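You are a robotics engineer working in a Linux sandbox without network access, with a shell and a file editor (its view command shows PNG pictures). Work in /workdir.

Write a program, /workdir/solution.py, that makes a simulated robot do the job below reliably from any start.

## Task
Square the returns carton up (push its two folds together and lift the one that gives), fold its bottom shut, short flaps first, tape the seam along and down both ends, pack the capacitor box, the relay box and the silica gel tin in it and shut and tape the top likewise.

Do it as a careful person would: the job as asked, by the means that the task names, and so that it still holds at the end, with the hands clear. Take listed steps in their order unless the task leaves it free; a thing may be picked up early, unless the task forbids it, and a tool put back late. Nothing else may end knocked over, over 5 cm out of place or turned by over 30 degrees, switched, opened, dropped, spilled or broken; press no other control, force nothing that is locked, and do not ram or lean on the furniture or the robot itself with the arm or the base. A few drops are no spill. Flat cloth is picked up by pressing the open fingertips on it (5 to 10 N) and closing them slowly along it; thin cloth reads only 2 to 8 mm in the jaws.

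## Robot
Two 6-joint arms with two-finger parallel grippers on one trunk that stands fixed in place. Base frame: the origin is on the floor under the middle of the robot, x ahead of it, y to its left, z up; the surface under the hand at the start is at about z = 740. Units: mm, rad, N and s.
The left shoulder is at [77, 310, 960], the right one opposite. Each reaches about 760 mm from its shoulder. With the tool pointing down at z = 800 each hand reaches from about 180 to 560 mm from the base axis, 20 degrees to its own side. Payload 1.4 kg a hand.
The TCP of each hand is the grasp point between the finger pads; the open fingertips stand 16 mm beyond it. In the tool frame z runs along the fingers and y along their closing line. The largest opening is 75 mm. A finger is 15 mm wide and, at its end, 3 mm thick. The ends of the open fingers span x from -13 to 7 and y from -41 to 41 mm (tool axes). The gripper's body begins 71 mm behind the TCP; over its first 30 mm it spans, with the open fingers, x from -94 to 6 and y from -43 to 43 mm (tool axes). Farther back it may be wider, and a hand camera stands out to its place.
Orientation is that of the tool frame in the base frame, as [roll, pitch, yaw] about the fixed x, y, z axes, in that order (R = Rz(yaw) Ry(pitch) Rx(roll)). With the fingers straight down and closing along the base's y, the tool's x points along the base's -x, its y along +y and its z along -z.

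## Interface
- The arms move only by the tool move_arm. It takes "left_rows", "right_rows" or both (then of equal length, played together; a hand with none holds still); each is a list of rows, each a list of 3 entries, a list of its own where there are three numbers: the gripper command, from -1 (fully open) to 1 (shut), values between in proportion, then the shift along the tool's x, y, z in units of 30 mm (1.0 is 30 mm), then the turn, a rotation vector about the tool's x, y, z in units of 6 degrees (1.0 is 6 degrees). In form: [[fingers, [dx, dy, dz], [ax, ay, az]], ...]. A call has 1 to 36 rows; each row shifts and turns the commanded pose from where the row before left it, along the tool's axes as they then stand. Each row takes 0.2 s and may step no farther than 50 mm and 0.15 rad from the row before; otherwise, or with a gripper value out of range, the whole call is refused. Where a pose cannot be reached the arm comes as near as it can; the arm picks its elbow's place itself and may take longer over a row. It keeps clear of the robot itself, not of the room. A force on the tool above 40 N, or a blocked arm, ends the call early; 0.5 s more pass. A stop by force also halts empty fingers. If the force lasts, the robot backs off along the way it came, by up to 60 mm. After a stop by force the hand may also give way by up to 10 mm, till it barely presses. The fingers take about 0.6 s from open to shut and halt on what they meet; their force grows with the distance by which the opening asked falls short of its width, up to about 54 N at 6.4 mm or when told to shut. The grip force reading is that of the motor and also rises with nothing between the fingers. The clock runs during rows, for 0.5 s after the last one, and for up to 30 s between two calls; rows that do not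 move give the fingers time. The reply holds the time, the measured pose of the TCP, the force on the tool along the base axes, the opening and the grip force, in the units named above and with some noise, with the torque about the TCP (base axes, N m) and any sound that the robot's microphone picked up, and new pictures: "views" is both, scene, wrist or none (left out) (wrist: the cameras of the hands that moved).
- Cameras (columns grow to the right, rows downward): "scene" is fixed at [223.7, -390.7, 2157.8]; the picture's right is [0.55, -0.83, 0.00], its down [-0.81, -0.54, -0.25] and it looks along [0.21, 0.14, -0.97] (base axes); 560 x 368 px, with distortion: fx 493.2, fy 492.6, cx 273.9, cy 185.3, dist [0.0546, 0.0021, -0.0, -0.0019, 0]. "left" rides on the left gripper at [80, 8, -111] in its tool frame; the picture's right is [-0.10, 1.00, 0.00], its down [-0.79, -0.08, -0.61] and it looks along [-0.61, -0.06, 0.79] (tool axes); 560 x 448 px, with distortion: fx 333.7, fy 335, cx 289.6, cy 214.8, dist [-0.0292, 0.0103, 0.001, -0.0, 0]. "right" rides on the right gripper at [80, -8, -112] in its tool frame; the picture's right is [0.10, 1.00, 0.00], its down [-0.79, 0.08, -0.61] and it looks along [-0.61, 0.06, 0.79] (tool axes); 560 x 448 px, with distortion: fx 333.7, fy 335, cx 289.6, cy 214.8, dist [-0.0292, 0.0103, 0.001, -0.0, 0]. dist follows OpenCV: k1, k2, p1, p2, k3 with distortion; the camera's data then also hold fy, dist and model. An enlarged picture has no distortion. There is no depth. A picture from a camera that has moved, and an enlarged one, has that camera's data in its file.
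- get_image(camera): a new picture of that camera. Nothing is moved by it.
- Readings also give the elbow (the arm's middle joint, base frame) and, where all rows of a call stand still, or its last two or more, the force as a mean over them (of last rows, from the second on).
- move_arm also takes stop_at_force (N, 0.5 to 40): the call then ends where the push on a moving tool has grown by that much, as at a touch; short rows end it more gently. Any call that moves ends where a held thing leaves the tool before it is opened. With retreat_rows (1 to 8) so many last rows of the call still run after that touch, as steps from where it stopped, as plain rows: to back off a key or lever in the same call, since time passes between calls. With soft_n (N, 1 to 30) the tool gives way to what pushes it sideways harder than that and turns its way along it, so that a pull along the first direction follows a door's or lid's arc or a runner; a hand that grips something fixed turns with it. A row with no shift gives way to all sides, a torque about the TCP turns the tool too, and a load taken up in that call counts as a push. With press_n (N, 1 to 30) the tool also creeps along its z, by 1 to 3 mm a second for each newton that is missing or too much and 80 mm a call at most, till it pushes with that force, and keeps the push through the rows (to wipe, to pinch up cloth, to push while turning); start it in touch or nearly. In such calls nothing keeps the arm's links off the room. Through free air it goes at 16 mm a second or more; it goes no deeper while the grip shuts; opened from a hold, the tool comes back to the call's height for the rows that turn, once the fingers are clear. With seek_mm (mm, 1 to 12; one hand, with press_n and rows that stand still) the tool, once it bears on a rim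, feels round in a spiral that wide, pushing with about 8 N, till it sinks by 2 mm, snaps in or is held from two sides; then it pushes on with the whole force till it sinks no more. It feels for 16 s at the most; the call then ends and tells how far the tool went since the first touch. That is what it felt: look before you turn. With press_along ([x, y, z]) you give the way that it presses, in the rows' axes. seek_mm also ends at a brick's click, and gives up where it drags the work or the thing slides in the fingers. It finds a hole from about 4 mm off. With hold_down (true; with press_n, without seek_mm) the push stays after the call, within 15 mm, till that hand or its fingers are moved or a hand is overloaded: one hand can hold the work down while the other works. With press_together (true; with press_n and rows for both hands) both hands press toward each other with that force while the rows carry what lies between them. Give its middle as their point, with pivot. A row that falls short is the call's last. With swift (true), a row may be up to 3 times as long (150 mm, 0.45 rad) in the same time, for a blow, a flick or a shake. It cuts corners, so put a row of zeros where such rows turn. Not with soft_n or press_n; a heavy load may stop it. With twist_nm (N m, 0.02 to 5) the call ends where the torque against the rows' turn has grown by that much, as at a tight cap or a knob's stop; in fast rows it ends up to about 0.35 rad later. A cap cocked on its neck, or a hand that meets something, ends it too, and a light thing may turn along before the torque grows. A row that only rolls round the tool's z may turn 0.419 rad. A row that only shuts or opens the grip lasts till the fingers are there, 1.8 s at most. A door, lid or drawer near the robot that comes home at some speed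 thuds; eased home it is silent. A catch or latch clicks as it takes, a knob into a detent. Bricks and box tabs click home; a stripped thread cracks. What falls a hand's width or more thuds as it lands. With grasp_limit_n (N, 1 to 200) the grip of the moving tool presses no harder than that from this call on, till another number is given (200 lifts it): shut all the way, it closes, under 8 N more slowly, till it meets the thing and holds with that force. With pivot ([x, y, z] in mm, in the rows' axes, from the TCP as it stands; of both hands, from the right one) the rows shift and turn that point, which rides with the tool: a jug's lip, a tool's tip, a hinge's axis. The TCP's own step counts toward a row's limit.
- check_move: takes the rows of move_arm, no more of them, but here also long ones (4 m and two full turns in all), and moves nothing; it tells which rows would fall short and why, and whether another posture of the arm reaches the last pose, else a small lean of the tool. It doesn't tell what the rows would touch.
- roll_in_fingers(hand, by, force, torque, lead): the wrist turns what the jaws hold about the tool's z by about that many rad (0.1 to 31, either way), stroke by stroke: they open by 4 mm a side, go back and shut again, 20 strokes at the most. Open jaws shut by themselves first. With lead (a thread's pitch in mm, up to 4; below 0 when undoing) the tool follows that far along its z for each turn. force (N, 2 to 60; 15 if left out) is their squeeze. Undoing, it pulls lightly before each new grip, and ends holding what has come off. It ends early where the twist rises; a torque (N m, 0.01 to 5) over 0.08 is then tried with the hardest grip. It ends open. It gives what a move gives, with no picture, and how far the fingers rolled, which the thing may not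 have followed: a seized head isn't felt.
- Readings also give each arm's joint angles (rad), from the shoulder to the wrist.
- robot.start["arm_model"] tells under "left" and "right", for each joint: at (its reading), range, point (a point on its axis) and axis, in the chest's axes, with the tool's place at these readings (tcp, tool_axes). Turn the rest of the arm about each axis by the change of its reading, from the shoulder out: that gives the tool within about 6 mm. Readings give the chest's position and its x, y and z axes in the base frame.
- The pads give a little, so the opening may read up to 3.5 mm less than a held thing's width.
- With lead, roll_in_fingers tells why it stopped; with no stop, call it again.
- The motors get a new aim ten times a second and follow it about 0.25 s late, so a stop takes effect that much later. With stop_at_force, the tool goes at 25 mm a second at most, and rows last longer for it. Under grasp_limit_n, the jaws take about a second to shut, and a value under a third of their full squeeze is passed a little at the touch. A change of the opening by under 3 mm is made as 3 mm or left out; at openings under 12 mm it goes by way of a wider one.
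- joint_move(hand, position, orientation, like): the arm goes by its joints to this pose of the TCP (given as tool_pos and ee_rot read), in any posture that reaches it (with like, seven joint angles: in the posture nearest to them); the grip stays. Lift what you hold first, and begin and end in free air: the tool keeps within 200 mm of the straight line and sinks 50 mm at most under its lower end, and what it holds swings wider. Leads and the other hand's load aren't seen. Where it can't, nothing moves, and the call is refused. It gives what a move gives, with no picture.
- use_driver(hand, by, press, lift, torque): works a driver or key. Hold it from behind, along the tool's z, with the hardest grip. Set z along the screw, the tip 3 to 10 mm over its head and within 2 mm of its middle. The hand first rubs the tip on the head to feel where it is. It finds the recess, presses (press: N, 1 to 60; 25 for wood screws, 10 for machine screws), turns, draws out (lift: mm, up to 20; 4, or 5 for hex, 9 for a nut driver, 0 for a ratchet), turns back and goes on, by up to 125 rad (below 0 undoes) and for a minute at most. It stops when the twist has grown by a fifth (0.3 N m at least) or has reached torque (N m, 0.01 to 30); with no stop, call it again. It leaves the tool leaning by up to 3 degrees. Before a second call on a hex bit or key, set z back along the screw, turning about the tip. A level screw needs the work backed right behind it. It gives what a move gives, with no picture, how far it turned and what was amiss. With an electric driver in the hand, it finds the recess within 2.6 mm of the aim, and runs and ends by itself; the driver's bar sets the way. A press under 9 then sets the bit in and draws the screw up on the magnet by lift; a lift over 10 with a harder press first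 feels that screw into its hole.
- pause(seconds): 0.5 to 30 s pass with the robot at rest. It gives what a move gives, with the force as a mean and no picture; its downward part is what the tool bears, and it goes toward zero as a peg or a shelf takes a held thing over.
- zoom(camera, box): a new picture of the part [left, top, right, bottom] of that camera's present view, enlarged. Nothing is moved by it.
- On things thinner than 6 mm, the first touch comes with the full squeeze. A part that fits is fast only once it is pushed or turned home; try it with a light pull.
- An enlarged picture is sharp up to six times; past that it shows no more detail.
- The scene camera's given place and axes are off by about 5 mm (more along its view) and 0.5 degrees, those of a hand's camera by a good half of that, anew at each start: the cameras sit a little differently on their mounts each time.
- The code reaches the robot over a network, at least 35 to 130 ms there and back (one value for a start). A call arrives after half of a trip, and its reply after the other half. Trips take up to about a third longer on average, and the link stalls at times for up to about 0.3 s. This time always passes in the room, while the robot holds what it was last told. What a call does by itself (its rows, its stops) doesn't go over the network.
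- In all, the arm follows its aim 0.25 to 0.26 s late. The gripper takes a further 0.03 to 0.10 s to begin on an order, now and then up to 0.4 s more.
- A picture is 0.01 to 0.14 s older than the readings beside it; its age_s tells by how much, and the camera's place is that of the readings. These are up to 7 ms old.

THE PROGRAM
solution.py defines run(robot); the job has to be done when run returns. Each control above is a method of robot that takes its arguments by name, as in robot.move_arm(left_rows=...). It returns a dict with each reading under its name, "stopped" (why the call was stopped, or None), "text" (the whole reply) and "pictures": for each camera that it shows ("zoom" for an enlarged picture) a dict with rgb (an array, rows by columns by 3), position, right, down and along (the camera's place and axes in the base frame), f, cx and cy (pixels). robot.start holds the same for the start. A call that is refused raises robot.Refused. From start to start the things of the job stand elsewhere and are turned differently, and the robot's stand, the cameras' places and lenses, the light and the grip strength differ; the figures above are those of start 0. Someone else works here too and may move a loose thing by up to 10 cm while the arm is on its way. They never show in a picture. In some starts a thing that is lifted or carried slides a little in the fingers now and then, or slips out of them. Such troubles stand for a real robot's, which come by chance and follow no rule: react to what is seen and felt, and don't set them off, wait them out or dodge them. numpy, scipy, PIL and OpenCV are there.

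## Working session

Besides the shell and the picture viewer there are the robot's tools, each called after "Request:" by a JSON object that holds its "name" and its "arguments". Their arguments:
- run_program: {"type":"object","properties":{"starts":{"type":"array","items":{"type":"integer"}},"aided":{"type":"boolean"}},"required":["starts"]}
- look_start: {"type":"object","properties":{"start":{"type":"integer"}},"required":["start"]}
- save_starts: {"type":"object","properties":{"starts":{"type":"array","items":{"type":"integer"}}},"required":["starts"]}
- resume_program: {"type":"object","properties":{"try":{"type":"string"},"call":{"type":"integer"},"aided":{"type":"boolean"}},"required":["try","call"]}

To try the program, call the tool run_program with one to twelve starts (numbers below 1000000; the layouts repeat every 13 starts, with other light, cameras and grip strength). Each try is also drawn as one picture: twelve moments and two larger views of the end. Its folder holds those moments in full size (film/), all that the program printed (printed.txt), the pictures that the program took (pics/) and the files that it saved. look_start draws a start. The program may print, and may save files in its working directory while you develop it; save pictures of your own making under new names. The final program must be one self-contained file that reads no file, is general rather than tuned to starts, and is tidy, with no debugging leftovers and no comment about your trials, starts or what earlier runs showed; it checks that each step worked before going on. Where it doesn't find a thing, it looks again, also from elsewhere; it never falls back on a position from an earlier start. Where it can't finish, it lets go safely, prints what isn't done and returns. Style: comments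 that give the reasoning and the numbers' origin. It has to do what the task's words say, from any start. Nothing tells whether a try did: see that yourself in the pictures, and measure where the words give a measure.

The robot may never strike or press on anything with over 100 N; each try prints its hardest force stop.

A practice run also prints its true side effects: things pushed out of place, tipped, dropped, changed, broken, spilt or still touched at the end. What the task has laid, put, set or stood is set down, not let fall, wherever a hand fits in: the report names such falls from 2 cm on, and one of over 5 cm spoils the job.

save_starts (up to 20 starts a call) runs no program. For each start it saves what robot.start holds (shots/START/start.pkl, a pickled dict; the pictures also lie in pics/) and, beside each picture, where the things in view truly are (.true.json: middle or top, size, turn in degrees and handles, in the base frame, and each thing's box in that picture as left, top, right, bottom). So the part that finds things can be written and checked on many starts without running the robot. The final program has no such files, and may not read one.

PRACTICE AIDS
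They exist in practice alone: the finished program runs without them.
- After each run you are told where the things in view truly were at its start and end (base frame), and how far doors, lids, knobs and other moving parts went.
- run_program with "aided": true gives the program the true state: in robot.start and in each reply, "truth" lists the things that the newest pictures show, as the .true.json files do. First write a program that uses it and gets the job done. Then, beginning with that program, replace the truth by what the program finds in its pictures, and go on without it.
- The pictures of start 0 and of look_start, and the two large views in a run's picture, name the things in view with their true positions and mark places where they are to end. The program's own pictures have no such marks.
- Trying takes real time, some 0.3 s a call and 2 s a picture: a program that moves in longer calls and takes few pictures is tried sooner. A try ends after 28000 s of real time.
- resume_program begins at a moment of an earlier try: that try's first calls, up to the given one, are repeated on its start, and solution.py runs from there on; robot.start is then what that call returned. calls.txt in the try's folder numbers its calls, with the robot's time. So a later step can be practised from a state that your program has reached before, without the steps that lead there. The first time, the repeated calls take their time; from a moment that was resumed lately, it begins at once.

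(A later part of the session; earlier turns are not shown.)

```bash
cd /workdir; cat src/d_pictures.py; cat dev/mock.py; cat dev/ck.py dev/show.sh dev/mont.py
```

```text
# ----------------------------------------------------------------------------- pictures
class View:
    """A picture, freed of distortion, with its camera."""

    def __init__(self, picture, cast=vec(0, 0, 0)):
        self.position = vec(*picture["position"])
        self.axes = np.c_[picture["right"], picture["down"], picture["along"]]
        self.K = vec([picture["f"], 0, picture["cx"]], [0, picture.get("fy", picture["f"]), picture["cy"]], [0, 0, 1])
        self.rgb = np.ascontiguousarray(picture["rgb"])
        if "dist" in picture:
            self.rgb = cv2.undistort(self.rgb, self.K, vec(*picture["dist"]))
        self.size, self.cast = vec(*self.rgb.shape[1::-1]), cast.astype(np.float32)
        self.hidden = np.zeros(self.rgb.shape[:2], bool)  # where the arms are in the way

    def pixels(self, points):
        p = (points - self.position) @ self.axes @ self.K.T
        return p[..., :2] / np.maximum(p[..., 2:], 1.0)

    def sees(self, points):
        p = self.pixels(points)
        column, row = np.moveaxis(np.clip(p, 0, self.size - 1).astype(int), -1, 0)
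        return ((p >= 0) & (p <= self.size - 1)).all(-1) & ~self.hidden[row, column]

    def on_level(self, pixels, z):
        """Where the rays through these pixels meet the level z."""
        rays = np.concatenate([pixels, np.ones_like(pixels[..., :1])], -1) @ np.linalg.inv(self.K).T @ self.axes.T
        return self.position + rays * (z - self.position[2]) / rays[..., 2:]

    def sample(self, image, points):
        p = self.pixels(points).astype(np.float32)
        return cv2.remap(image.astype(np.float32), p[..., 0], p[..., 1], cv2.INTER_LINEAR)

    def tones(self, blur=0.8):
        """log(red / green), log(blue / green), log(green). A colour cast only shifts these."""
        light = np.log(cv2.GaussianBlur(self.rgb.astype(np.float32), (0, 0), blur) + 4)
        return np.dstack([light[..., 0] - light[..., 1], light[..., 2] - light[..., 1], light[..., 1]]) - self.cast

    def drawn(self, solids, balls=((), ())):
        """Where convex solids (given by their corners) and balls lie in the picture."""
        mask = np.zeros(self.rgb.shape[:2], np.uint8)
        for points in solids:
            hull = cv2.convexHull(np.int32(np.clip(self.pixels(points), -9000, 9000) * 16))
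            cv2.fillConvexPoly(mask, hull, 1, shift=4)
        for centre, radius in zip(*balls):
            depth = (centre - self.position) @ self.axes[:, 2]
            if depth > 2 * radius:
                cv2.circle(mask, np.int32(self.pixels(centre)).tolist(), int((radius + 8) * self.K[0, 0] / depth), 1, -1)
        return mask


def grid(xs, ys, z=TABLE_Z):
    return np.stack(np.meshgrid(xs, ys, [z], indexing="ij"), -1)[:, :, 0]


def opened(mask, size):
    disc = cv2.getStructuringElement(cv2.MORPH_ELLIPSE, (size, size))
    return cv2.morphologyEx(mask.astype(np.uint8), cv2.MORPH_OPEN, disc) > 0


def blobs(mask, least):
    """The connected parts of a mask that have at least so many pixels, the largest first."""
    count, labels, stats, _ = cv2.connectedComponentsWithStats(mask.astype(np.uint8))
    areas = stats[:, cv2.CC_STAT_AREA]
    return [labels == i for i in np.argsort(-areas) if i and areas[i] >= least]


# The table as far as the arms work on it, in cells of 4 mm.
CELL = 4.0
MAP = grid(np.arange(140, 820, CELL), np.arange(-800, 500, CELL))
# The tones of the carton's board in a picture whose greys are neutral.
CARD_TONE = vec(0.17, -0.40, 0.0)


def colour_cast(view):
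    """What has to be taken from a camera's tones to make greys neutral. The carton is the only
    large tan thing on the table in front of the robot, so it serves as the reference."""
    places = grid(np.arange(200, 640, CELL), np.arange(-480, 150, CELL))
    tones = view.sample(view.tones(), places)[view.sees(places)]
    red, blue, light = tones.T
    card = (red - blue > 0.3) & (blue < -0.1) & (red > -0.15) & (red < 0.6) & (light > 4.4)
    if card.sum() < 500:
        raise Trouble("no carton in sight")
    for _ in range(3):
        card = (np.abs(tones - np.median(tones[card], 0)) < vec(0.1, 0.1, 0.4)).all(-1)
    return np.median(tones[card], 0) - CARD_TONE


def colours(view):
    """Masks of the green mat, the tan board, the gun's red and its orange tape."""
    red, blue, light = np.moveaxis(view.tones(), -1, 0)
    mat = (red < -0.09) & (blue < 0.03)
    scarlet = (red > 0.2) & (blue > -0.45 * red - 0.08)
    orange = (red > 0.15) & (blue < -0.68) & (red < -0.62 * blue)
    card = (red > 0.01) & (blue < -0.2) & ~scarlet & ~orange
    return mat, card, scarlet, orange


def board_mask(view):
    """The carton's board, with any tape on it."""
    _, card, _, orange = colours(view)
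    return card | orange


def best_of(cost, steps, rounds=2):
    """The offsets, in the order of `steps`, that a simplex search finds to cost least."""
    best = np.zeros(len(steps))
    for scale in 0.3 ** np.arange(rounds):
        simplex = best + np.vstack([0 * best, scale * np.eye(len(steps))])
        best = minimize(lambda x: cost(x * steps), best, method="Nelder-Mead",
                        options=dict(initial_simplex=simplex, xatol=0.03, fatol=np.inf, maxfev=50 * len(steps))).x
    return best * steps


def fit_outline(view, mask, guess, steps):
    """Changes a thing's pose, by the named steps, until its outline covers a mask. Gives the
    thing and its misfit: the area where the two differ, as a share of its own."""
    votes = np.where(view.hidden, 0, np.where(mask, 1, -1)).astype(np.float32)

    def shape(by):
        return guess.moved(**dict(zip(steps, by)))

    def cost(by):
        return -cv2.sumElems(cv2.bitwise_and(votes, votes, mask=view.drawn(shape(by).outline())))[0]

    thing = shape(best_of(cost, vec(*steps.values())))
    inside = view.drawn(thing.outline()) > 0
    near = cv2.dilate(inside.astype(np.uint8), np.ones((41, 41))) > 0
    wrong = (inside & (votes < 0)).sum() + (near & ~inside & (votes > 0)).sum()
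    return thing, (wrong + 1) / ((inside & (votes > 0)).sum() + 1)


def card_patch(view, height):
    """The places, on a level so high above the table, of the largest patch of board."""
    patches = blobs(opened((view.sample(colours(view)[1], MAP + height * Z) > 0.5) & (MAP[..., 0] < 760), 7), 800)
    if not patches:
        raise Trouble("the carton is not in sight")
    return MAP[patches[0]]


def guess_flat(view):
    (x, y), (width, length), angle = cv2.minAreaRect(card_patch(view, 10)[:, :2].astype(np.float32))
    return Carton(x, y, wrap(angle + 90 * (width > length), 180), pitch=0, skew=2)


def slot_side(view, flat):
    """The flat carton with its yaw the right way round. The slots between the upper flaps show
    as dark lines 35 mm from the middle, on the side of the short wall."""
    light = view.tones()[..., 2]

    def depth(carton):
        lines = carton.at(0, 0, 12) + grid(np.arange(-47, -23.0), np.r_[-125:-60:4, 60:125:4], 0) @ [carton.u, carton.v, Z]
        profile = np.median(view.sample(light, lines), 1)
        return np.median(profile) - profile.min()

    return max(flat, flat.but(yaw=wrap(flat.yaw + 180)), key=depth)


def red_places(view):
    """Places to the robot's right where something of the gun's red is seen, as a mask too."""
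    places = grid(np.arange(150, 760, CELL), np.arange(-860, -150, CELL), TABLE_Z + 50)
    return places, opened((view.sample(colours(view)[2], places) > 0.5) & view.sees(places), 3)


def find_gun(view):
    """The gun and its misfit. Its hub is the thickest red thing, its handle the red next to that."""
    places, red = red_places(view)
    thickness = CELL * cv2.distanceTransform(red.astype(np.uint8), cv2.DIST_L2, 5)
    hub = places[np.unravel_index(thickness.argmax(), red.shape)]
    handle = red & (np.abs(np.linalg.norm(places - hub, axis=-1) - 130) < 75)
    if thickness.max() < 22 or handle.sum() < 50:
        return None, np.inf
    yaw = (np.arctan2(*(hub - places[handle].mean(0))[1::-1]) - np.arctan2(*(Gun.HUB - Gun.HANDLE)[1::-1])) / DEG
    guess = Gun(*(hub - turn(Z, yaw * DEG) @ Gun.HUB)[:2], wrap(yaw))
    return fit_outline(view, colours(view)[2], guess, dict(x=5, y=5, yaw=4))


def match_rim(view, guess, reach, cell, depth=0.0):
    """Looks for a good's top face within `reach` of a guess: an edge all round, with the right
    colour just inside. From near by, its distance can be told too, by steps of `depth`.
    Gives the best match and its score, from 0 to 1."""
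    span = np.arange(-reach - 70, reach + 70, cell)
    places = guess.top + grid(span, span, 0)
    scale = view.K[0, 0] / np.linalg.norm(guess.top - view.position)
    tones = view.sample(view.tones(max(0.6, 0.5 * cell * scale)), places)
    seen = view.sees(places)
    red, blue, light = np.moveaxis(tones, -1, 0)
    grey = np.clip(1.8 - np.hypot(red, blue) / 0.16, 0, 1)
    colour = {"relay box": np.clip((blue - red - 0.12) / 0.2, 0, 1), "silica gel tin": grey,
              "capacitor box": grey * np.clip((light - np.median(light[seen]) if seen.any() else 0) / 0.3, 0, 1)}
    colour = (colour[guess.name] * seen).astype(np.float32)
    slopes = np.stack(np.gradient(tones, axis=(0, 1)), -1) * seen[..., None, None]
    tensor = np.einsum("ijca,ijcb->ijab", slopes, slopes)[..., [0, 0, 1], [0, 1, 1]].astype(np.float32)

    def edge(t, normals):
        nx, ny = normals[..., 0], normals[..., 1]
        across = t[..., 0] * nx * nx + 2 * t[..., 1] * nx * ny + t[..., 2] * ny * ny
        # Only slopes across the rim count, and strong ones no more than clear ones.
        return (across / (t[..., 0] + t[..., 2] + 0.04 ** 2)) ** 2

    def score(edges, inside):
        sides = edges.reshape(4, 8, *edges.shape[1:]).mean(1)
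        return (0.7 * sides.mean(0) + 0.3 * sides.min(0)) * (0.25 + 0.75 * inside.mean(0))

    pad = int(70 / cell)

    def shifted(image, by):
        i, j = np.round(by[:2] / cell).astype(int) + pad
        return image[i:i + len(span) - 2 * pad, j:j + len(span) - 2 * pad]

    found = []
    for yaw in [0] if guess.round else range(0, 180, 5):
        points, normals = Good(guess.name, guess.top, yaw).rim()
        edges = {tuple(n): cv2.dilate(edge(tensor, n), np.ones((3, 3))) for n in np.unique(normals, axis=0)}
        scores = score(np.array([shifted(edges[tuple(n)], p) for p, n in zip(points, normals)]),
                       np.array([shifted(colour, p - 3 * n) for p, n in zip(points, normals)]))
        i, j = np.unravel_index(scores.argmax(), scores.shape)
        found.append((scores[i, j], yaw, places[i + pad, j + pad]))
    _, yaw, top = max(found, key=lambda match: match[0])

    def at(image, points):
        on_level = view.position + (points - view.position) * (
            (guess.top[2] - view.position[2]) / (points[:, 2:] - view.position[2]))
        cells = ((on_level - places[0, 0]) / cell).astype(np.float32)
        return cv2.remap(image, cells[:, 1:2], cells[:, :1], cv2.INTER_LINEAR)[:, 0]

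    def shape(by):
        # A top that is nearer to the camera than guessed looks larger.
        middle = top + vec(by[0], by[1], 0) + by[2] * unit(view.position - top)
        return Good(guess.name, middle, yaw + by[3])

    def cost(by):
        good = shape(by)
        points, normals = good.rim()
        return (by[2] / 150) ** 2 - score(edge(at(tensor, good.top + points), normals),
                                          at(colour, good.top + points - 3 * normals))

    by = best_of(cost, vec(cell, cell, depth, 3))
    return shape(by), -cost(by)


class Table:
    """Where the table's mat is bare, and what stands up behind the work."""

    def __init__(self, view, carton):
        self.bare = np.ones(MAP.shape[:2], bool)  # until it is seen not to be
        self.edge = 0
        self.update(view, carton)
        # The near edge: the first row of the map that is mostly mat.
        counts = (self.bare & view.sees(MAP)).sum(1)
        self.edge = np.argmax(counts > 0.6 * np.percentile(counts, 80))
        # What reaches in from behind (the leaflet on its stand) may be as tall as that, 280 mm.
        self.tall = []
        for part in blobs(self.update(view, carton) & (MAP[..., 0] > 560) & (np.abs(MAP[..., 1] + 285) < 415), 300):
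            if part[-3:].any():
                middle, size, angle = cv2.minAreaRect(MAP[part][:, :2].astype(np.float32))
                self.tall.append(box((*middle, TABLE_Z + 140), (*size, 280), turn(Z, angle * DEG)))

    def update(self, view, carton):
        """Takes in what a picture shows beside the carton. Gives the places that are taken."""
        red, blue, _ = np.moveaxis(view.sample(view.tones(1.5), MAP), -1, 0)
        behind = view.sample(view.drawn([carton.outline().reshape(-1, 3)]) | view.hidden, MAP) > 0
        seen = view.sees(MAP) & ~(cv2.dilate(behind.astype(np.uint8), np.ones((7, 7))) > 0)
        self.bare[seen] = ((red < -0.07) & (blue < 0.03))[seen]
        taken = ~self.bare
        taken[:self.edge] = False
        taken = np.any([np.zeros_like(taken), *blobs(opened(taken, 6), 80)], 0)
        outside, inside = (cv2.distanceTransform(m.astype(np.uint8), cv2.DIST_L2, 5) for m in (~taken, taken))
        self.gaps = CELL * (outside - inside)
        return taken

    def gap(self, points):
        """The distance from these places to the nearest that was not bare (below 0 inside those)."""
        cells = np.round((points[..., :2] - MAP[0, 0, :2]) / CELL).astype(int)
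        i, j = np.moveaxis(np.clip(cells, 0, np.array(self.gaps.shape) - 1), -1, 0)
        return self.gaps[i, j]
import sys,pickle,os,glob,importlib.util
sys.path.insert(0,'/workdir/dev')
import lib
from lib import *
class Mock:
    """kinematic stand-in: catches reach and collision warnings before a real try"""
    def __init__(s,start,run=None,clock=None):
        s.start=pickle.load(open(f'/workdir/shots/{start}/start.pkl','rb'))
        import json
        s.truth=json.load(open(f'/workdir/shots/{start}/pics/000_scene.true.json'))
        if isinstance(s.truth,dict):s.truth=s.truth['things']
        for t in s.truth:
            if t['name'].endswith('left wall'):t['now']=10
        if run:
            f=open(glob.glob(f'/workdir/runs/{run:03d}_*')[0]+'/log.pkl','rb')
            try:
                while True:
                    r=pickle.load(f)[-1]
                    if r['clock']<=clock+.3:s.start.update(r)
            except EOFError:pass
        s.r={k:v for k,v in s.start.items() if k!='pictures'};s.r['text']='';s.r['stopped']=None
    def move_arm(s,**k):
        r=dict(s.r);r['stopped']='force' if 'stop_at_force' in k else None
        for h in H:
            p=A(*r[h+'_tool_pos']);R=Ro.from_euler('xyz',r[h+'_ee_rot']).as_matrix()
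            rows=k.get(h+'_rows',[])
            if 'stop_at_force' in k:rows=rows[:len(rows)//2]
            for g,d,a in rows:
                assert np.linalg.norm(d)*30<=50 and np.linalg.norm(a)*6*D<=.15,(d,a)
                p=p+R@A(*d)*30;R=R@Ro.from_rotvec(A(*a)*6*D).as_matrix()
            if rows:r[h+'_grip_width']=max(37.5*(1-g),float(os.environ.get('W',3)))
            r[h+'_tool_pos']=p;r[h+'_ee_rot']=Ro.from_matrix(R).as_euler('xyz')
        r['clock']+=.5+.2*max(len(k.get(h+'_rows',[])) for h in H);s.r=r;return r
    def check_move(s,**k):return {'truth':s.truth,'text':''}
    def pause(s,**k):return s.r
    def get_image(s,camera):return {'pictures':{camera:s.start['pictures'][camera]}}
    def zoom(s,camera,box):return {'pictures':{'zoom':s.start['pictures'][camera]}}
    def joint_move(s,hand,position,orientation,**k):
        s.r=dict(s.r);s.r[hand+'_tool_pos']=position;s.r[hand+'_ee_rot']=orientation;return s.r
if __name__=='__main__':
    os.makedirs('/tmp/mock',exist_ok=True);os.chdir('/tmp/mock')
    sp=importlib.util.spec_from_file_location('sol','/workdir/solution.py');m=importlib.util.module_from_spec(sp);sp.loader.exec_module(m)
    a=sys.argv[1:]
    try:m.run(Mock(int(a[0]),*([int(a[1]),float(a[2])] if len(a)>1 else [])))
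    finally:
        sys.stdout=sys.__stdout__;L=open('out.txt').read().split('\n');last=''
        for l in L:
            if l.startswith(('WARN','COLL','!')):print(l.replace('np.float64','')[:120],'  after',last[:20])
            elif not l.startswith('   S'):last=l
        print('mock end',L[-3][:30] if len(L)>2 else '')
# ck.py RUN START STEP: prepares a resume and prints the call number
import sys,glob,pickle
sys.path.insert(0,'/workdir/dev')
from dbg import *
f=f'/workdir/runs/{int(sys.argv[1]):03d}_start{sys.argv[2]}/ck_{sys.argv[3]}.pkl';x=pickle.load(open(f,'rb'))
open('/workdir/dev/resume.txt','w').write(f);print('call',x[1],'clock',x[0].arms.reading['clock'],[l for l in open(f.split('ck_')[0]+'calls.txt') if l.startswith(f'{x[1]} ')])
#!/bin/bash
# show.sh RUN 'egrep pattern' [width]
for d in /workdir/runs/$(printf %03d $1)_start*; do echo "#### $(basename $d)"; grep -aE "$2" $d/out.txt | cut -c1-${3:-170}; done
import sys,glob,cv2,numpy as np,os
# mont.py run pattern cols [scale]
run=sorted(glob.glob(f'/workdir/runs/{int(sys.argv[1]):03d}_*')) if sys.argv[1].isdigit() else [sys.argv[1]]
pats=sys.argv[2].split(',') if len(sys.argv)>2 else ['v*.png']
cols=int(sys.argv[3]) if len(sys.argv)>3 else 3
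sc=float(sys.argv[4]) if len(sys.argv)>4 else 1
fs=[f for r in run for p in pats for f in sorted(glob.glob(r+'/'+p)) if f.endswith(('.png','.jpg'))]
ims=[cv2.imread(f) for f in fs]
W=int(560*sc);ims=[cv2.resize(i,(W,int(i.shape[0]*W/i.shape[1])),interpolation=cv2.INTER_AREA if sc<1 else cv2.INTER_CUBIC) for i in ims]
for i,f in zip(ims,fs):
    cv2.putText(i,os.path.basename(f)[:-4],(3,14),0,.5,(0,0,0),3);cv2.putText(i,os.path.basename(f)[:-4],(3,14),0,.5,(0,255,255),1)
rows=[]
for i in range(0,len(ims),cols):
    r=ims[i:i+cols];h=max(a.shape[0] for a in r);o=np.zeros((h,W*cols,3),np.uint8)
    for j,a in enumerate(r):o[:a.shape[0],j*W:(j+1)*W]=a
    rows.append(o)
cv2.imwrite('/tmp/a.png',np.vstack(rows));print(len(ims),'pics')
```

```bash
cd /workdir; cat dev/dbg.py; cat dev/lay.py; python3 dev/lay.py; cat dev/steps.py | head -150
```

```text
# development harness: loads the parts of the program and adds logging
import sys,glob,pickle,os
for _f in sorted(glob.glob('/workdir/src/*.py')):
    exec(compile(open(_f).read(),_f,'exec'),globals())
np.set_printoptions(precision=1,suppress=True,linewidth=170)
from lib import project,ray as _ray,onz
_play=Arms.play
WORLD=[]
def _logged(s,paths,settle=1,**k):
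    for h,v in paths.items():
        q,m=inverse(h,np.array([a for a,b in v]),np.array([b for a,b in v]))
        if m.min()<.02:print('WARN reach',h,round(m.min(),2),q[m.argmin()]/DEG)
        d=box_gaps(s.balls(h,q),FIXED+WORLD);d[:,[0,1,2,3,10,11,12,13]]=99
        if d.min()<0 and 'stop_at_force' not in k:print('WARN hits',h,round(d.min()),'ball',np.unravel_index(d.argmin(),d.shape)[1],'row',np.unravel_index(d.argmin(),d.shape)[0],'of',len(v))
    n=max(len(v) for v in paths.values())
    B=[s.balls(h,np.array([inverse(h,*paths[h][min(i,len(paths[h])-1)])[0] if h in paths else s.joints(h) for i in range(n)])) for h in HANDS]
    if ball_gap(*B).min()<3:print('WARN arms',round(ball_gap(*B).min()))
    ok=_play(s,paths,settle,**k)
    ex=[l for l in s.reading['text'].split('\n') if l and not l.startswith(('clock','left_','right_','chest')) and 'allow a turn' not in l and 'as was asked' not in l and not re.fullmatch(r'stops so far: \d+.{0,25}',l)]
    if ex:print('   |',*[e[:170] for e in ex])
    pickle.dump((dict(s.command),dict(s.grip),{k:v for k,v in s.reading.items() if k not in('pictures','truth')}),open('log.pkl','ab'))
    return ok
Arms.play=_logged
def quiet(): sys.stdout=open('out.txt','w',buffering=1)
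def resumed(robot,run):
    a=Arms(robot);f=open(glob.glob(f'/workdir/runs/{run:03d}_*' if isinstance(run,int) else f'/workdir/runs/{run}')[0]+'/log.pkl','rb')
    try:
        while True:
            x=pickle.load(f);c,r=x[0],x[-1];g=x[1] if len(x)==3 else {h:1 for h in HANDS}
            if r['clock']<=robot.start['clock']+.3:a.command,a.grip=c,g
    except EOFError:pass
    return a
def one(a,tag,hs=HANDS):
    o=f"{tag} t={a.reading['clock']:.0f}"
    for h in hs:
        o+=f" | {h[0]} {np.round(a.point(h)).astype(int)} e={np.round(a.pose(h)[0]-a.command[h][0]).astype(int)} F={np.round(a.force(h)).astype(int)}"
        if .5<a.width(h)<74:o+=f" w={a.width(h)}"
    print(o)
def truth(a):
    t=a.robot.check_move(right_rows=[[a.grip['right'],[0,0,0],[0,0,0]]]).get('truth') or []
    return {x['name'].replace('returns carton','').strip() or 'carton':x for x in t}
def state(a,tag='',gun=False):
    t=truth(a);o=[]
    for n,x in sorted(t.items()):
        if 'now' in x:
            if abs(x['now'])>=2 and n!='back wall' and not(n=='right wall' and 'left wall' in t):o.append(''.join(w[0] for w in n.replace('back','k').split()).upper()+f"={x['now']:.0f}")
        elif n=='carton' or gun and 'gun' in n:o.append(f"{n[-3:]}={np.array(x['centre']).astype(int)} y{x['yaw']:.0f} t{x['tilt']}")
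        elif 'tape' in n and 'gun' not in n:o.append(str(x))
    print('   S',tag,*o);return t
_n=[0]
def save(a,p,name):
    _n[0]+=1;f=f'v{_n[0]:02d}_{name}';cv2.imwrite(f+'.png',p['rgb'][:,:,::-1]);pickle.dump((p,{k:v for k,v in a.reading.items() if k!='pictures'}),open(f+'.pkl','wb'))
def look(a,pt,size=400,name='s'):
    if not hasattr(a,'sc'):a.sc=a.robot.start['pictures'].get('scene') or a.robot.get_image(camera='scene')['pictures']['scene']
    c=a.sc;u=project(c,pt);w=size*c['f']/((pt-c['position'])@c['along'])/2;hh,ww=c['rgb'].shape[:2];w2=min(w*ww/hh,ww/2);w=min(w,hh/2)
    x=np.clip(u[0],w2,ww-w2);y=np.clip(u[1],w,hh-w)
    save(a,a.robot.zoom(camera='scene',box=[int(x-w2),int(y-w),int(x+w2),int(y+w)])['pictures']['zoom'],name)
def wrist(a,h,name='w'): save(a,a.robot.get_image(camera=h)['pictures'][h],name)
def sleeve(O,M,th=90,bot=(0,0,0,0),top=(0,0,0,0)):
    import geo
    return [b[:3] for b in geo.carton(O,M,th,bot,top)]
def variant():
    # the n-th try since dev/var was emptied
    if os.getcwd()=='/tmp/mock':return int(os.environ.get('V',0))
    for k in range(99):
        try:os.mkdir(f'/workdir/dev/var/{k}');print('variant',k,os.getcwd());return k
        except FileExistsError:pass
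MOCK=os.getcwd()=='/tmp/mock'
# layouts from the saved truths (development only)
import json,glob
def layout(n):
    t={}
    for s in range(n%13,200,13):
        for f in glob.glob(f'/workdir/shots/{s}/pics/*.true.json'):
            x=json.load(open(f));t.update({i['name']:i for i in (x['things'] if isinstance(x,dict) else x)})
    return t
if __name__=='__main__':
    for n in range(13):
        t=layout(n);print(n,[(k[:9],t[k]['centre'],t[k]['yaw'],t[k]['tilt']) if k in t else None for k in('red tape gun','capacitor box','relay box','silica gel tin')])
0 [None, ('capacitor', [608.0, 157.0, 769.0], 88.0, 0), ('relay box', [476.0, 171.0, 766.0], -70.0, 0), ('silica ge', [333.0, 102.0, 767.0], -41.0, 10)]
1 [None, ('capacitor', [470.0, 149.0, 769.0], 34.0, 0), ('relay box', [350.0, 190.0, 766.0], -103.0, 0), ('silica ge', [309.0, 97.0, 768.0], 163.0, 11)]
2 [None, ('capacitor', [422.0, 82.0, 767.0], -87.0, 8), ('relay box', [549.0, 168.0, 766.0], -68.0, 0), ('silica ge', [411.0, 208.0, 770.0], -26.0, 18)]
3 [None, ('capacitor', [585.0, 170.0, 769.0], 16.0, 0), ('relay box', [505.0, 101.0, 766.0], -76.0, 0), ('silica ge', [374.0, 95.0, 771.0], 38.0, 0)]
4 [None, ('capacitor', [499.0, -38.0, 769.0], -115.0, 0), ('relay box', [448.0, 64.0, 766.0], -110.0, 0), ('silica ge', [293.0, 137.0, 763.0], 147.0, 0)]
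5 [None, ('capacitor', [630.0, 83.0, 769.0], -83.0, 0), ('relay box', [538.0, 147.0, 766.0], -92.0, 0), ('silica ge', [425.0, 216.0, 771.0], 142.0, 0)]
6 [None, ('capacitor', [599.0, 328.0, 769.0], -21.0, 0), ('relay box', [494.0, 263.0, 766.0], -79.0, 0), ('silica ge', [611.0, 190.0, 769.0], -178.0, 14)]
7 [None, ('capacitor', [507.0, 168.0, 769.0], -67.0, 0), ('relay box', [387.0, 141.0, 766.0], -81.0, 0), ('silica ge', [274.0, 119.0, 771.0], 143.0, 0)]
8 [None, ('capacitor', [573.0, 7.0, 769.0], 3.0, 0), ('relay box', [480.0, 104.0, 766.0], -108.0, 0), ('silica ge', [401.0, 76.0, 771.0], 65.0, 0)]
9 [('red tape ', [504.0, -667.0, 769.0], 16.0, 0), ('capacitor', [602.0, 11.0, 768.0], -33.0, 6), ('relay box', [466.0, 74.0, 766.0], -95.0, 0), ('silica ge', [348.0, 63.0, 771.0], 110.0, 0)]
10 [None, ('capacitor', [579.0, 131.0, 769.0], 138.0, 7), ('relay box', [448.0, 200.0, 766.0], -92.0, 0), ('silica ge', [369.0, 128.0, 771.0], -112.0, 0)]
11 [None, ('capacitor', [646.0, 77.0, 769.0], -45.0, 0), ('relay box', [532.0, 140.0, 766.0], -90.0, 0), ('silica ge', [417.0, 123.0, 771.0], 75.0, 0)]
12 [None, ('capacitor', [714.0, 235.0, 765.0], -141.0, 4), ('relay box', [562.0, 145.0, 766.0], -66.0, 0), ('silica ge', [528.0, 26.0, 768.0], 131.0, 13)]
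from lib import *
def frame(g,tag=''):
    t=T(state(g,tag),'returns carton');return A(*t['centre'][:2],740),t['yaw']+90
def axes(C,yaw):
    u=Rz((yaw-90)*D)@X;v=np.cross(Z,u)
    return u,v,lambda a,b,c:C+a*u+b*v+c*Z
def anchor(g,hs=H):
    for h in hs:g.cmd[h]=g.pose(h)
def drag(g,C1,yaw1,n=3,spots=((-60,-40),(230,-40))):
    C,yaw=frame(g);u,v,P=axes(C,yaw)
    R={'left':down(-30,15),'right':down(0,15)}
    g.jgo(**{h:[tip(P(*s,100),R[h],1),tip(P(*s,28),R[h],1)] for h,s in zip(H,spots)},hold=2)
    g.go(left=(None,),right=(None,),hold=6,press_n=n);one(g,'pressed');anchor(g)
    z={h:(g.pose(h)[0]+g.pose(h)[1]@TIP)[2]-740 for h in H}
    W=[axes(C+(C1-C)*t,yaw+(yaw1-yaw)*t)[2] for t in np.linspace(0,1,6)[1:]]
    g.go(**{h:[tip(w(*s,z[h]),R[h]) for w in W] for h,s in zip(H,spots)},step=12,hold=2,press_n=n);one(g,'dragged');anchor(g)
    g.go(**{h:(g.cmd[h][0]+60*Z,) for h in H},hold=1);one(g,'up');anchor(g)
    return z
def square(g):
    C,yaw=frame(g);u,v,P=axes(C,yaw)
    RL=down(yaw,5,-33);RR=down(yaw,10,-20)
    PT=A(-3,5,6)
    g.jgo(left=tip(P(-134,0,70),RL,1),right=tip(P(305,0,70),RR,1))
    g.go(left=tip(P(-134,0,20),RL),right=tip(P(305,0,20),RR),hold=1);one(g,'pre')
    z={}
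    for h in H:
        g.go(**{h:(g.cmd[h][0]-35*Z,)},step=4,stop_at_force=5);one(g,'touch',[h]);z[h]=(g.pose(h)[0]+g.pose(h)[1]@TIP)[2]-740
    L=lambda f:push('left',tip(P(-123,0,z['left']+1),RL),f*u-(4+.3*f)*Z)
    def Rr(z,f,sd=-20):
        c=A(290,z);d=unit(c-A(-120,0))
        return at('right',down(yaw,10,sd),PT,P(c[0],0,c[1]),-f*(d[0]*u+d[1]*Z))
    z0=z['right']+10
    g.go(left=L(0),right=Rr(z0,0,-12),hold=1,step=4)
    g.go(left=L(4),right=Rr(z0,7,-12),hold=1,step=4);one(g,'touch')
    sd=-12
    for f in (11,16,21,26,31):
        g.go(left=L(f*.8),right=Rr(z0+12,f,sd),step=6);state(g,'before')
        sd=4-sd
        g.go(right=Rr(z0+12,f,sd),hold=1,astep=.025);one(g,f);t=state(g)
        if T(t,'returns carton left wall')['now']>4:break
    else: raise SystemExit
    C,yaw=frame(g);u,v,P=axes(C,yaw)
    def arc(a,f,dz=0):
        c=A(117+167*np.cos(a*D),3+167*np.sin(a*D));d=unit(c-A(-120,0));c=c+d*3
        R=down(yaw,np.interp(a,(10,90),(10,LE)),np.interp(a,(12,45),(sd,-15)))
        return at('right',R,PT,P(c[0],0,c[1]),-f*(d[0]*u+d[1]*Z)-dz*Z)
    LE=32
    S=((14,12),(20,10),(30,9),(45,7),(60,5),(75,4),(90,2),(96,1))
    paths={'left':[],'right':[]}
    for a in range(12,97,3):
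        f=np.interp(a,*zip(*S));paths['left'].append(L(f*.5 if a<80 else 0)+(1,));paths['right'].append(arc(a,f)+(1,))
    g.go(left=paths['left'][0],right=paths['right'][0],step=12)
    g.play(paths);g.go(right=(None,),hold=1);one(g,'arc');state(g)
    g.go(left=[tip(P(-150,0,z['left']+4),RL)],step=12,hold=1);one(g,'back');state(g)
    g.go(left=[tip(P(-165,0,90),RL)],step=20,hold=1)
def lw(g):
    return T(g.robot.check_move(right_rows=[[g.g['right'],[0,0,0],[0,0,0]]])['truth'],'returns carton left wall')['now']
def standup(g):
    if 10!=lw(g)<60:raise SystemExit
    C,yaw=frame(g);u,v,P=axes(C,yaw)
    RP=down(yaw,45)
    g.jgo(left=[(P(-175,-100,130),RP,-.5),(P(-150,-152,110),RP,-.5),(P(-118,-155,76),RP,-.5)]);state(g,'pre')
    g.go(left=[(P(-118,-116,62),RP,-.5)],step=15,hold=1);one(g,'in');state(g)
    g.grip('left',1,grasp_limit_n=4);one(g,'pinch');state(g)
    g.go(right=(g.cmd['right'][0]+30*Z+30*u,),step=15,hold=1);state(g,'right off')
    g.jgo(right=[(P(190,-100,160),RP,-.5),(P(160,-152,110),RP,-.5),(P(118,-155,76),RP,-.5)]);state(g,'pre')
    g.go(right=[(P(118,-116,62),RP,-.5)],step=15,hold=1);one(g,'in');state(g)
    g.grip('right',1,grasp_limit_n=4);one(g,'pinch');state(g)
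    g.look(P(0,0,50),500,'s')
    r=np.hypot(252,62);a0=np.arctan2(62,252)
    for ph in (15,30,45,60,75,90):
        R=down(yaw,45-ph/4);b=-116+ph*.8;z=r*np.sin(a0+ph*D) if ph<76 else r+8
        g.go(left=(P(-118,b,z),R),right=(P(118,b,z),R),step=15,hold=1);one(g,ph);state(g)
    g.look(P(0,0,150),500,'s')
    g.go(left=(P(-118,b,250),R),right=(P(118,b,250),R),step=5,hold=1);one(g,'down');state(g)
    g.go(left=(None,None,-1),right=(None,None,-1),hold=4);state(g,'open')
    g.look(P(0,0,150),500,'s')
```

View /workdir/start0/pics/000_scene.png

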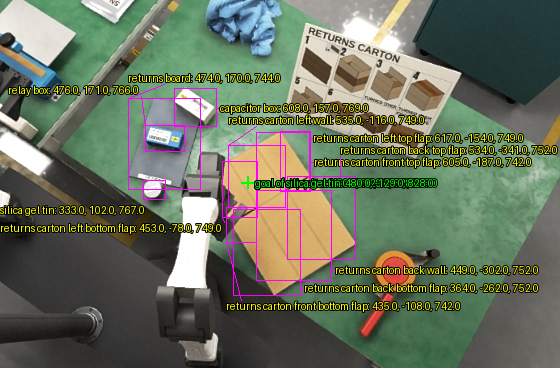

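```bash
cd /workdir; ls runs/061_start6 runs/061_start6/film; grep -av "^   |" runs/061_start6/out.txt | cut -c1-220 | tail -120
```

```text
runs/061_start6:
calls.txt
ck_flip.pkl
ck_roll.pkl
film
film.png
log.pkl
out.txt
pics
printed.txt
solution.py
v029_fit.jpg
v029_fit.pkl
v030_fit.jpg
v030_fit.pkl
v031_right.jpg
v031_right.pkl
v032_right.jpg
v032_right.pkl
v033_left.jpg
v033_left.pkl
v034_scene.jpg
v034_scene.pkl
v035_left.jpg
v035_left.pkl
v036_left.jpg
v036_left.pkl
v037_left.jpg
v037_left.pkl
v038_left.jpg
v038_left.pkl
v039_scene.jpg
v039_scene.pkl
v040_scene.jpg
v040_scene.pkl
v041_left.jpg
v041_left.pkl
v042_left.jpg
v042_left.pkl
v043_scene.jpg
v043_scene.pkl
v044_left.jpg
v044_left.pkl
v045_scene.jpg
v045_scene.pkl
v046_fit.jpg
v046_fit.pkl
v047_scene.jpg
v047_scene.pkl
v048_left.jpg
v048_left.pkl

runs/061_start6/film:
00_235s.png
01_250s.png
02_294s.png
03_324s.png
04_363s.png
05_385s.png
06_428s.png
07_451s.png
08_502s.png
09_528s.png
10_587s.png
11_618s.png
resumed /workdir/runs/060_start6/ck_tape.pkl 450.6 436.3
== tape call=127 t=436
  shove C(455,-185,y44,p90,s88) -> C(455,-185,y44,p90,s88) [(array([-124.,    0.,  151.]), array([ 0.8,  0. , -0.6])), (array([124.,   0., 151.]), array([-0.3,  0.4, -0.8]))]
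   fit v029_fit C(461,-159,y23,p90,s88) 0.090
  slide:137 t=462 | l [411 -44 891] e=[-5  6 -7] F=[-3  7  0] | r [ 511 -273  891] e=[  9 -17  -7] F=[ 3 -6 -1]
  slide:143 t=463 | l [411 -44 891] e=[-5  6 -7] F=[-4  6  2] | r [ 511 -273  891] e=[  9 -17  -7] F=[ 4 -6 -1]
  slide:143 t=464 | l [400 -56 891] e=[-6  5 -9] F=[-1  5  0] | r [ 522 -275  893] e=[ 11 -15  -5] F=[ 1 -4  0]
  slide:143 t=466 | l [388 -68 891] e=[ -8   5 -10] F=[-2  4 -1] | r [ 528 -275  892] e=[ 10 -13  -5] F=[ 7 -5  0]
  slide:143 t=467 | l [378 -81 890] e=[ -8   5 -12] F=[-1  4  0] | r [ 535 -275  891] e=[ 10 -12  -5] F=[ 1 -3  0]
  slide:143 t=468 | l [368 -95 891] e=[ -9   5 -13] F=[-3  4  0] | r [ 542 -274  891] e=[ 10 -10  -4] F=[ 0 -3 -2]
  slide:143 t=469 | l [368 -95 891] e=[ -9   5 -13] F=[-1  2 -2] | r [ 542 -274  891] e=[ 10 -10  -5] F=[ 0 -2  0]
  slide:150 t=470 | l [367 -96 891] e=[ -9   5 -14] F=[-4  4 -1] | r [ 542 -274  891] e=[ 10 -10  -4] F=[ 3 -4  0]
  slide:151 t=472 | l [351 -82 893] e=[ 0 -1 -1] F=[ 1 -1 -1] | r [ 557 -294  890] e=[ 0 -1  0] F=[ 5 -1  0]
   fit v030_fit C(450,-183,y46,p90,s88) 0.124
  look t=476 C(450,-183,y46,p90,s88)
   T  KBF=47 [ 385 -249  876] y46 t90 mid=[ 447. -188.] FBF=47 LBF=88 LW=89 RBF=88
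   snap v031_right
  take_gun:435 t=485 | r [ 442 -468  753] e=[-1  0  2] F=[-1  0  1] w=60.1
  take_gun:436 t=486 | r [ 441 -469  753] e=[-1 -2  2] F=[ 2 -1  2] w=21.8
  take_gun:437 t=488 | r [ 437 -468  771] e=[-5 -1 -5] F=[ 2 -1 -5] w=21.8
  turn_gun:451 t=492 | r [ 483 -526  774] e=[-1 -4 -2] F=[-2  1 -3] w=21.8
WARN hits right -6 ball 40 row 6 of 7
  put_gun:442 t=494 | r [ 481 -526  753] e=[-2 -5  8] F=[-1  1 12] w=21.8
   T  KBF=47 [ 385 -249  876] y46 t90 mid=[ 447. -188.] FBF=47 LBF=88 LW=89 gun[ 231. -166. -158.] y55 t3 RBF=88
WARN hits right -6 ball 40 row 0 of 1
  put_gun:443 t=496 | r [ 481 -526  748] e=[-2 -4  3] F=[-1 -1  5] w=59.7
   T  KBF=47 [ 385 -249  876] y46 t90 mid=[ 447. -188.] FBF=47 LBF=88 LW=89 gun[ 230. -164. -160.] y54 t0 RBF=88
  put_gun:445 t=497 | r [ 483 -525  819] e=[-1 -4 -2] F=[ 0  0 -1] w=59.7
   T  KBF=47 [ 385 -249  876] y46 t90 mid=[ 447. -188.] FBF=47 LBF=88 LW=89 RBF=88
  tape:466 t=507 | l [ 385 -124  935] e=[ 19 -23  28] F=[ 0  1 11]
   T  KBF=88 [ 386 -251  876] y47 t90 mid=[ 447. -189.] FBF=88 LBF=90 LW=89 RBF=90
   snap v032_right
  take_gun:435 t=516 | r [ 484 -523  752] e=[ 0 -3  0] F=[0 0 0] w=59.7
  take_gun:436 t=518 | r [ 484 -523  752] e=[ 0 -2  1] F=[0 0 2] w=22.2
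  take_gun:437 t=519 | r [ 480 -528  765] e=[ -4  -7 -11] F=[ 0  0 -4] w=21.8
== roll call=161 t=519
  go:13 t=527 | r [ 567 -276 1178] e=[ -8  -3 -11] F=[-2  1 -6] w=21.8
     (150, 45, 8) roller [143.  -2.  49.] gunctr [174.  -3. 193.]
   T  KBF=90 [ 386 -251  876] y47 t90 mid=[ 447. -189.] FBF=90 LBF=90 LW=89 gun[172.   2. 190.] y-39 t90 RBF=90
  go:13 t=528 | r [ 573 -279 1174] e=[ -7  -3 -11] F=[-3  0 -6] w=21.8
     (150, 45, 8) roller [150.   0.  45.] gunctr [180.  -1. 189.]
   T  KBF=90 [ 386 -251  876] y47 t90 mid=[ 447. -189.] FBF=90 LBF=90 LW=89 gun[178.   5. 185.] y-39 t90 RBF=90
   snap v033_left
   snap v034_scene
  go:13 t=534 | r [ 595 -300 1069] e=[ -8  -4 -14] F=[ 3 -1 -3] w=21.8
     (178, -58, 8) roller [179.  -0. -60.] gunctr [210.  -1.  85.]
   T  KBF=90 [ 386 -251  876] y47 t90 mid=[ 447. -189.] FBF=90 LBF=90 LW=89 gun[207.   5.  81.] y-40 t90 RBF=90
  go:13 t=537 | r [ 565 -264 1078] e=[ 12 -21  -3] F=[ 5 -3 -2] w=21.8
     (134, -58, 8, 5) roller [132.  11. -51.] gunctr [164.   6.  92.]
   T  KBF=90 [ 386 -244  880] y49 t90 mid=[ 445. -180.] FBF=90 LBF=90 LW=89 gun[166.   9.  89.] y-22 t92 RBF=90
   snap v035_left
  go:13 t=540 | r [ 564 -263 1105] e=[ 11 -19  -4] F=[ 2 -2 -5] w=21.8
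     (134, -30, 8, 5) roller [128.  11. -24.] gunctr [161.   6. 120.]
   T  KBF=90 [ 384 -242  882] y49 t90 mid=[ 443. -178.] FBF=90 LBF=90 LW=89 gun[163.   8. 117.] y-20 t92 RBF=90
  go:13 t=542 | r [ 563 -264 1129] e=[  7 -16  -6] F=[ 2 -2 -6] w=21.8
     (134, -5, 8, 4) roller [128.   9.   0.] gunctr [161.   5. 143.]
   T  KBF=90 [ 384 -242  883] y49 t90 mid=[ 443. -178.] FBF=90 LBF=90 LW=89 gun[163.   7. 140.] y-20 t92 RBF=90
  go:13 t=544 | r [ 549 -255 1151] e=[ -7  -3 -13] F=[ 0  0 -4] w=21.8
     (115, 22, 8) roller [116.   1.  22.] gunctr [146.   1. 166.]
   T  KBF=90 [ 390 -247  876] y49 t90 mid=[ 449. -183.] FBF=90 LBF=90 LW=89 gun[145.   4. 162.] y-38 t90 RBF=90
   snap v036_left
  go:13 t=546 | r [ 548 -255 1144] e=[-4 -1  4] F=[-1 -1  3] w=21.8
     (112, 12, 8, 0, 7) roller [116.   2.  15.] gunctr [145.  -0. 159.]
   T  KBF=90 [ 390 -247  876] y49 t90 mid=[ 449. -183.] FBF=90 LBF=90 LW=89 gun[144.   3. 158.] y-36 t91 RBF=90
   snap v037_left
  go:13 t=551 | r [ 477 -182 1147] e=[ 4 -4  9] F=[ 2 -1  4] w=21.8
     (10, 12, 10, 0, 8) roller [31.  7. 18.] gunctr [ 48.   3. 164.]
   T  KBF=90 [ 390 -247  876] y49 t90 mid=[ 449. -183.] FBF=90 LBF=90 LW=89 gun[ 50.   5. 160.] y-40 t90 RBF=90
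   snap v038_left
   snap v039_scene
  roll:25 t=553 | l [ 366 -102  939] e=[ 2 -2 -1] F=[ 1 -1  0]
   T  KBF=90 [ 390 -247  876] y49 t90 mid=[ 449. -183.] FBF=90 LBF=90 LW=89 gun[ 50.   5. 160.] y-40 t90 RBF=90
   snap v040_scene
  roll:26 t=557 | l [ 366 -102  939] e=[ 1 -1 -1] F=[-1  0  1]
  roll:27 t=562 | l [438 -79 931] e=[  4 -19  27] F=[-2  3 15]
   T  KBF=90 [ 389 -248  876] y49 t90 mid=[ 448. -184.] FBF=90 LBF=90 LW=89 gun[ 48.   5. 160.] y-40 t90 RBF=90
  go:13 t=568 | r [ 382  -91 1137] e=[ 4 -5 14] F=[1 0 4] w=21.8
     (-50, 12, 30, 0, 8) roller [-42.  11.  20.] gunctr [-69.   4. 165.]
   T  KBF=90 [ 389 -248  876] y49 t90 mid=[ 448. -184.] FBF=90 LBF=90 LW=89 gun[-64.   5. 159.] y-41 t91 RBF=90
   snap v041_left
  go:13 t=574 | r [ 282    0 1084] e=[  2 -12   9] F=[ 0 -1  3] w=21.8
     (-112, 12, 55, 0, 8) roller [-109.    1.   11.] gunctr [-191.   -2.  134.]
   T  KBF=90 [ 389 -248  876] y49 t90 mid=[ 448. -184.] FBF=90 LBF=90 LW=89 gun[-184.    4.  131.] y-43 t89 RBF=90
   snap v042_left
   snap v043_scene
  go:13 t=578 | r [ 274   -1 1062] e=[-4  2 -6] F=[ 0  2 -4] w=21.8
     (-134, -14, 55, -5) roller [-96. -20.  12.] gunctr [-195.  -12.  121.]
   T  KBF=90 [ 389 -248  876] y49 t90 mid=[ 448. -184.] FBF=90 LBF=90 LW=89 gun[-192.   -3.  117.] y-46 t86 RBF=90
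   snap v044_left
  go:13 t=581 | r [ 278  -14 1031] e=[  0 -11  11] F=[0 1 5] w=21.8
     (-134, -62, 55, -5) roller [-69. -37.   7.] gunctr [-183.  -21.   99.]
   T  KBF=90 [ 389 -248  876] y49 t90 mid=[ 448. -184.] FBF=90 LBF=90 LW=89 gun[-178.  -12.   97.] y-49 t85 RBF=90
   snap v045_scene
  go:13 t=584 | r [ 222   58 1065] e=[-5 -1 -6] F=[ 0 -1 -4] w=21.8
     (-225, -30, 45) roller [-215.    0.  -26.] gunctr [-279.   -2.  107.]
   T  KBF=90 [ 389 -248  876] y49 t90 mid=[ 448. -184.] FBF=90 LBF=90 LW=89 gun[-270.    4.  104.] y-43 t90 RBF=90
  go:13 t=587 | r [ 221   59 1155] e=[-5  1 -6] F=[ 0 -1 -5] w=21.8
     (-225, 60, 45) roller [-217.    1.   63.] gunctr [-280.   -2.  196.]
   T  KBF=90 [ 389 -248  876] y49 t90 mid=[ 448. -184.] FBF=90 LBF=90 LW=89 gun[-274.    5.  193.] y-43 t89 RBF=90
  roll:31 t=590 | l [436 -77 988] e=[ 2 -1 -1] F=[-1  1 -1]
WARN hits right -6 ball 40 row 6 of 7
  put_gun:442 t=605 | r [ 487 -522  751] e=[ 2 -2  6] F=[-2  0  6] w=21.8
   T  KBF=90 [ 390 -245  876] y50 t90 mid=[ 447. -180.] FBF=90 LBF=90 LW=89 gun[ 234. -165. -159.] y56 t1 RBF=90
WARN hits right -6 ball 40 row 0 of 1
  put_gun:443 t=607 | r [ 487 -523  753] e=[ 2 -3  8] F=[ 0 -1 -1] w=59.7
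   T  KBF=90 [ 390 -245  876] y50 t90 mid=[ 447. -180.] FBF=90 LBF=90 LW=89 gun[ 232. -165. -160.] y57 t0 RBF=90
  put_gun:445 t=609 | r [ 483 -520  820] e=[-2  0 -2] F=[ 1  0 -1] w=59.7
   T  KBF=90 [ 390 -245  876] y50 t90 mid=[ 447. -180.] FBF=90 LBF=90 LW=89 RBF=90
   fit v046_fit C(451,-177,y49,p90,s88) 0.073
  look t=612 C(451,-177,y49,p90,s88)
   T  KBF=90 [ 390 -245  876] y50 t90 mid=[ 447. -180.] FBF=90 LBF=90 LW=89 RBF=90
   snap v047_scene
   snap v048_left
== flip call=225 t=617
DONE t=617
   T end KBF=90 [ 390 -245  876] y50 t90 mid=[ 447. -180.] FBF=90 LBF=90 LW=89 RBF=90
```

```bash
cd /workdir; python3 dev/mont.py 61 'v*left*.jpg,v*scene*.jpg' 4 0.75; ls runs | tail -30; ls runs/05[0-7]*/ | head -60
```

```text
15 pics
051_start23
051_start25
051_start26
051_start29
051_start6
052_start17
052_start20
052_start22
052_start6
053_start16
053_start17
053_start25
053_start6
054_start16
054_start6
055_start16
055_start25
055_start6
056_start16
056_start17
056_start25
056_start6
057_start6
058_start6
059_start16
059_start17
059_start25
059_start6
060_start6
061_start6
runs/051_start14/:
calls.txt
film
film.png
log.pkl
out.txt
pics
printed.txt
solution.py
v01_full.pkl
v01_full.png
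v02_flat.pkl
v02_flat.png
v03_cap.pkl
v03_cap.png
v04_rel.pkl
v04_rel.png
v05_sil.pkl
v05_sil.png
v06_gun.pkl
v06_gun.png
v07_wgun.pkl
v07_wgun.png
v08_wcap.pkl
v08_wcap.png
v09_wrel.pkl
v09_wrel.png
v10_wsil.pkl
v10_wsil.png

runs/051_start15/:
calls.txt
film
film.png
log.pkl
out.txt
pics
printed.txt
solution.py
v01_full.pkl
v01_full.png
v02_flat.pkl
v02_flat.png
v03_cap.pkl
v03_cap.png
v04_rel.pkl
v04_rel.png
v05_sil.pkl
v05_sil.png
v06_gun.pkl
v06_gun.png
v07_wgun.pkl
v07_wgun.png
v08_wcap.pkl
v08_wcap.png
v09_wrel.pkl
v09_wrel.png
v10_wsil.pkl
v10_wsil.png
```

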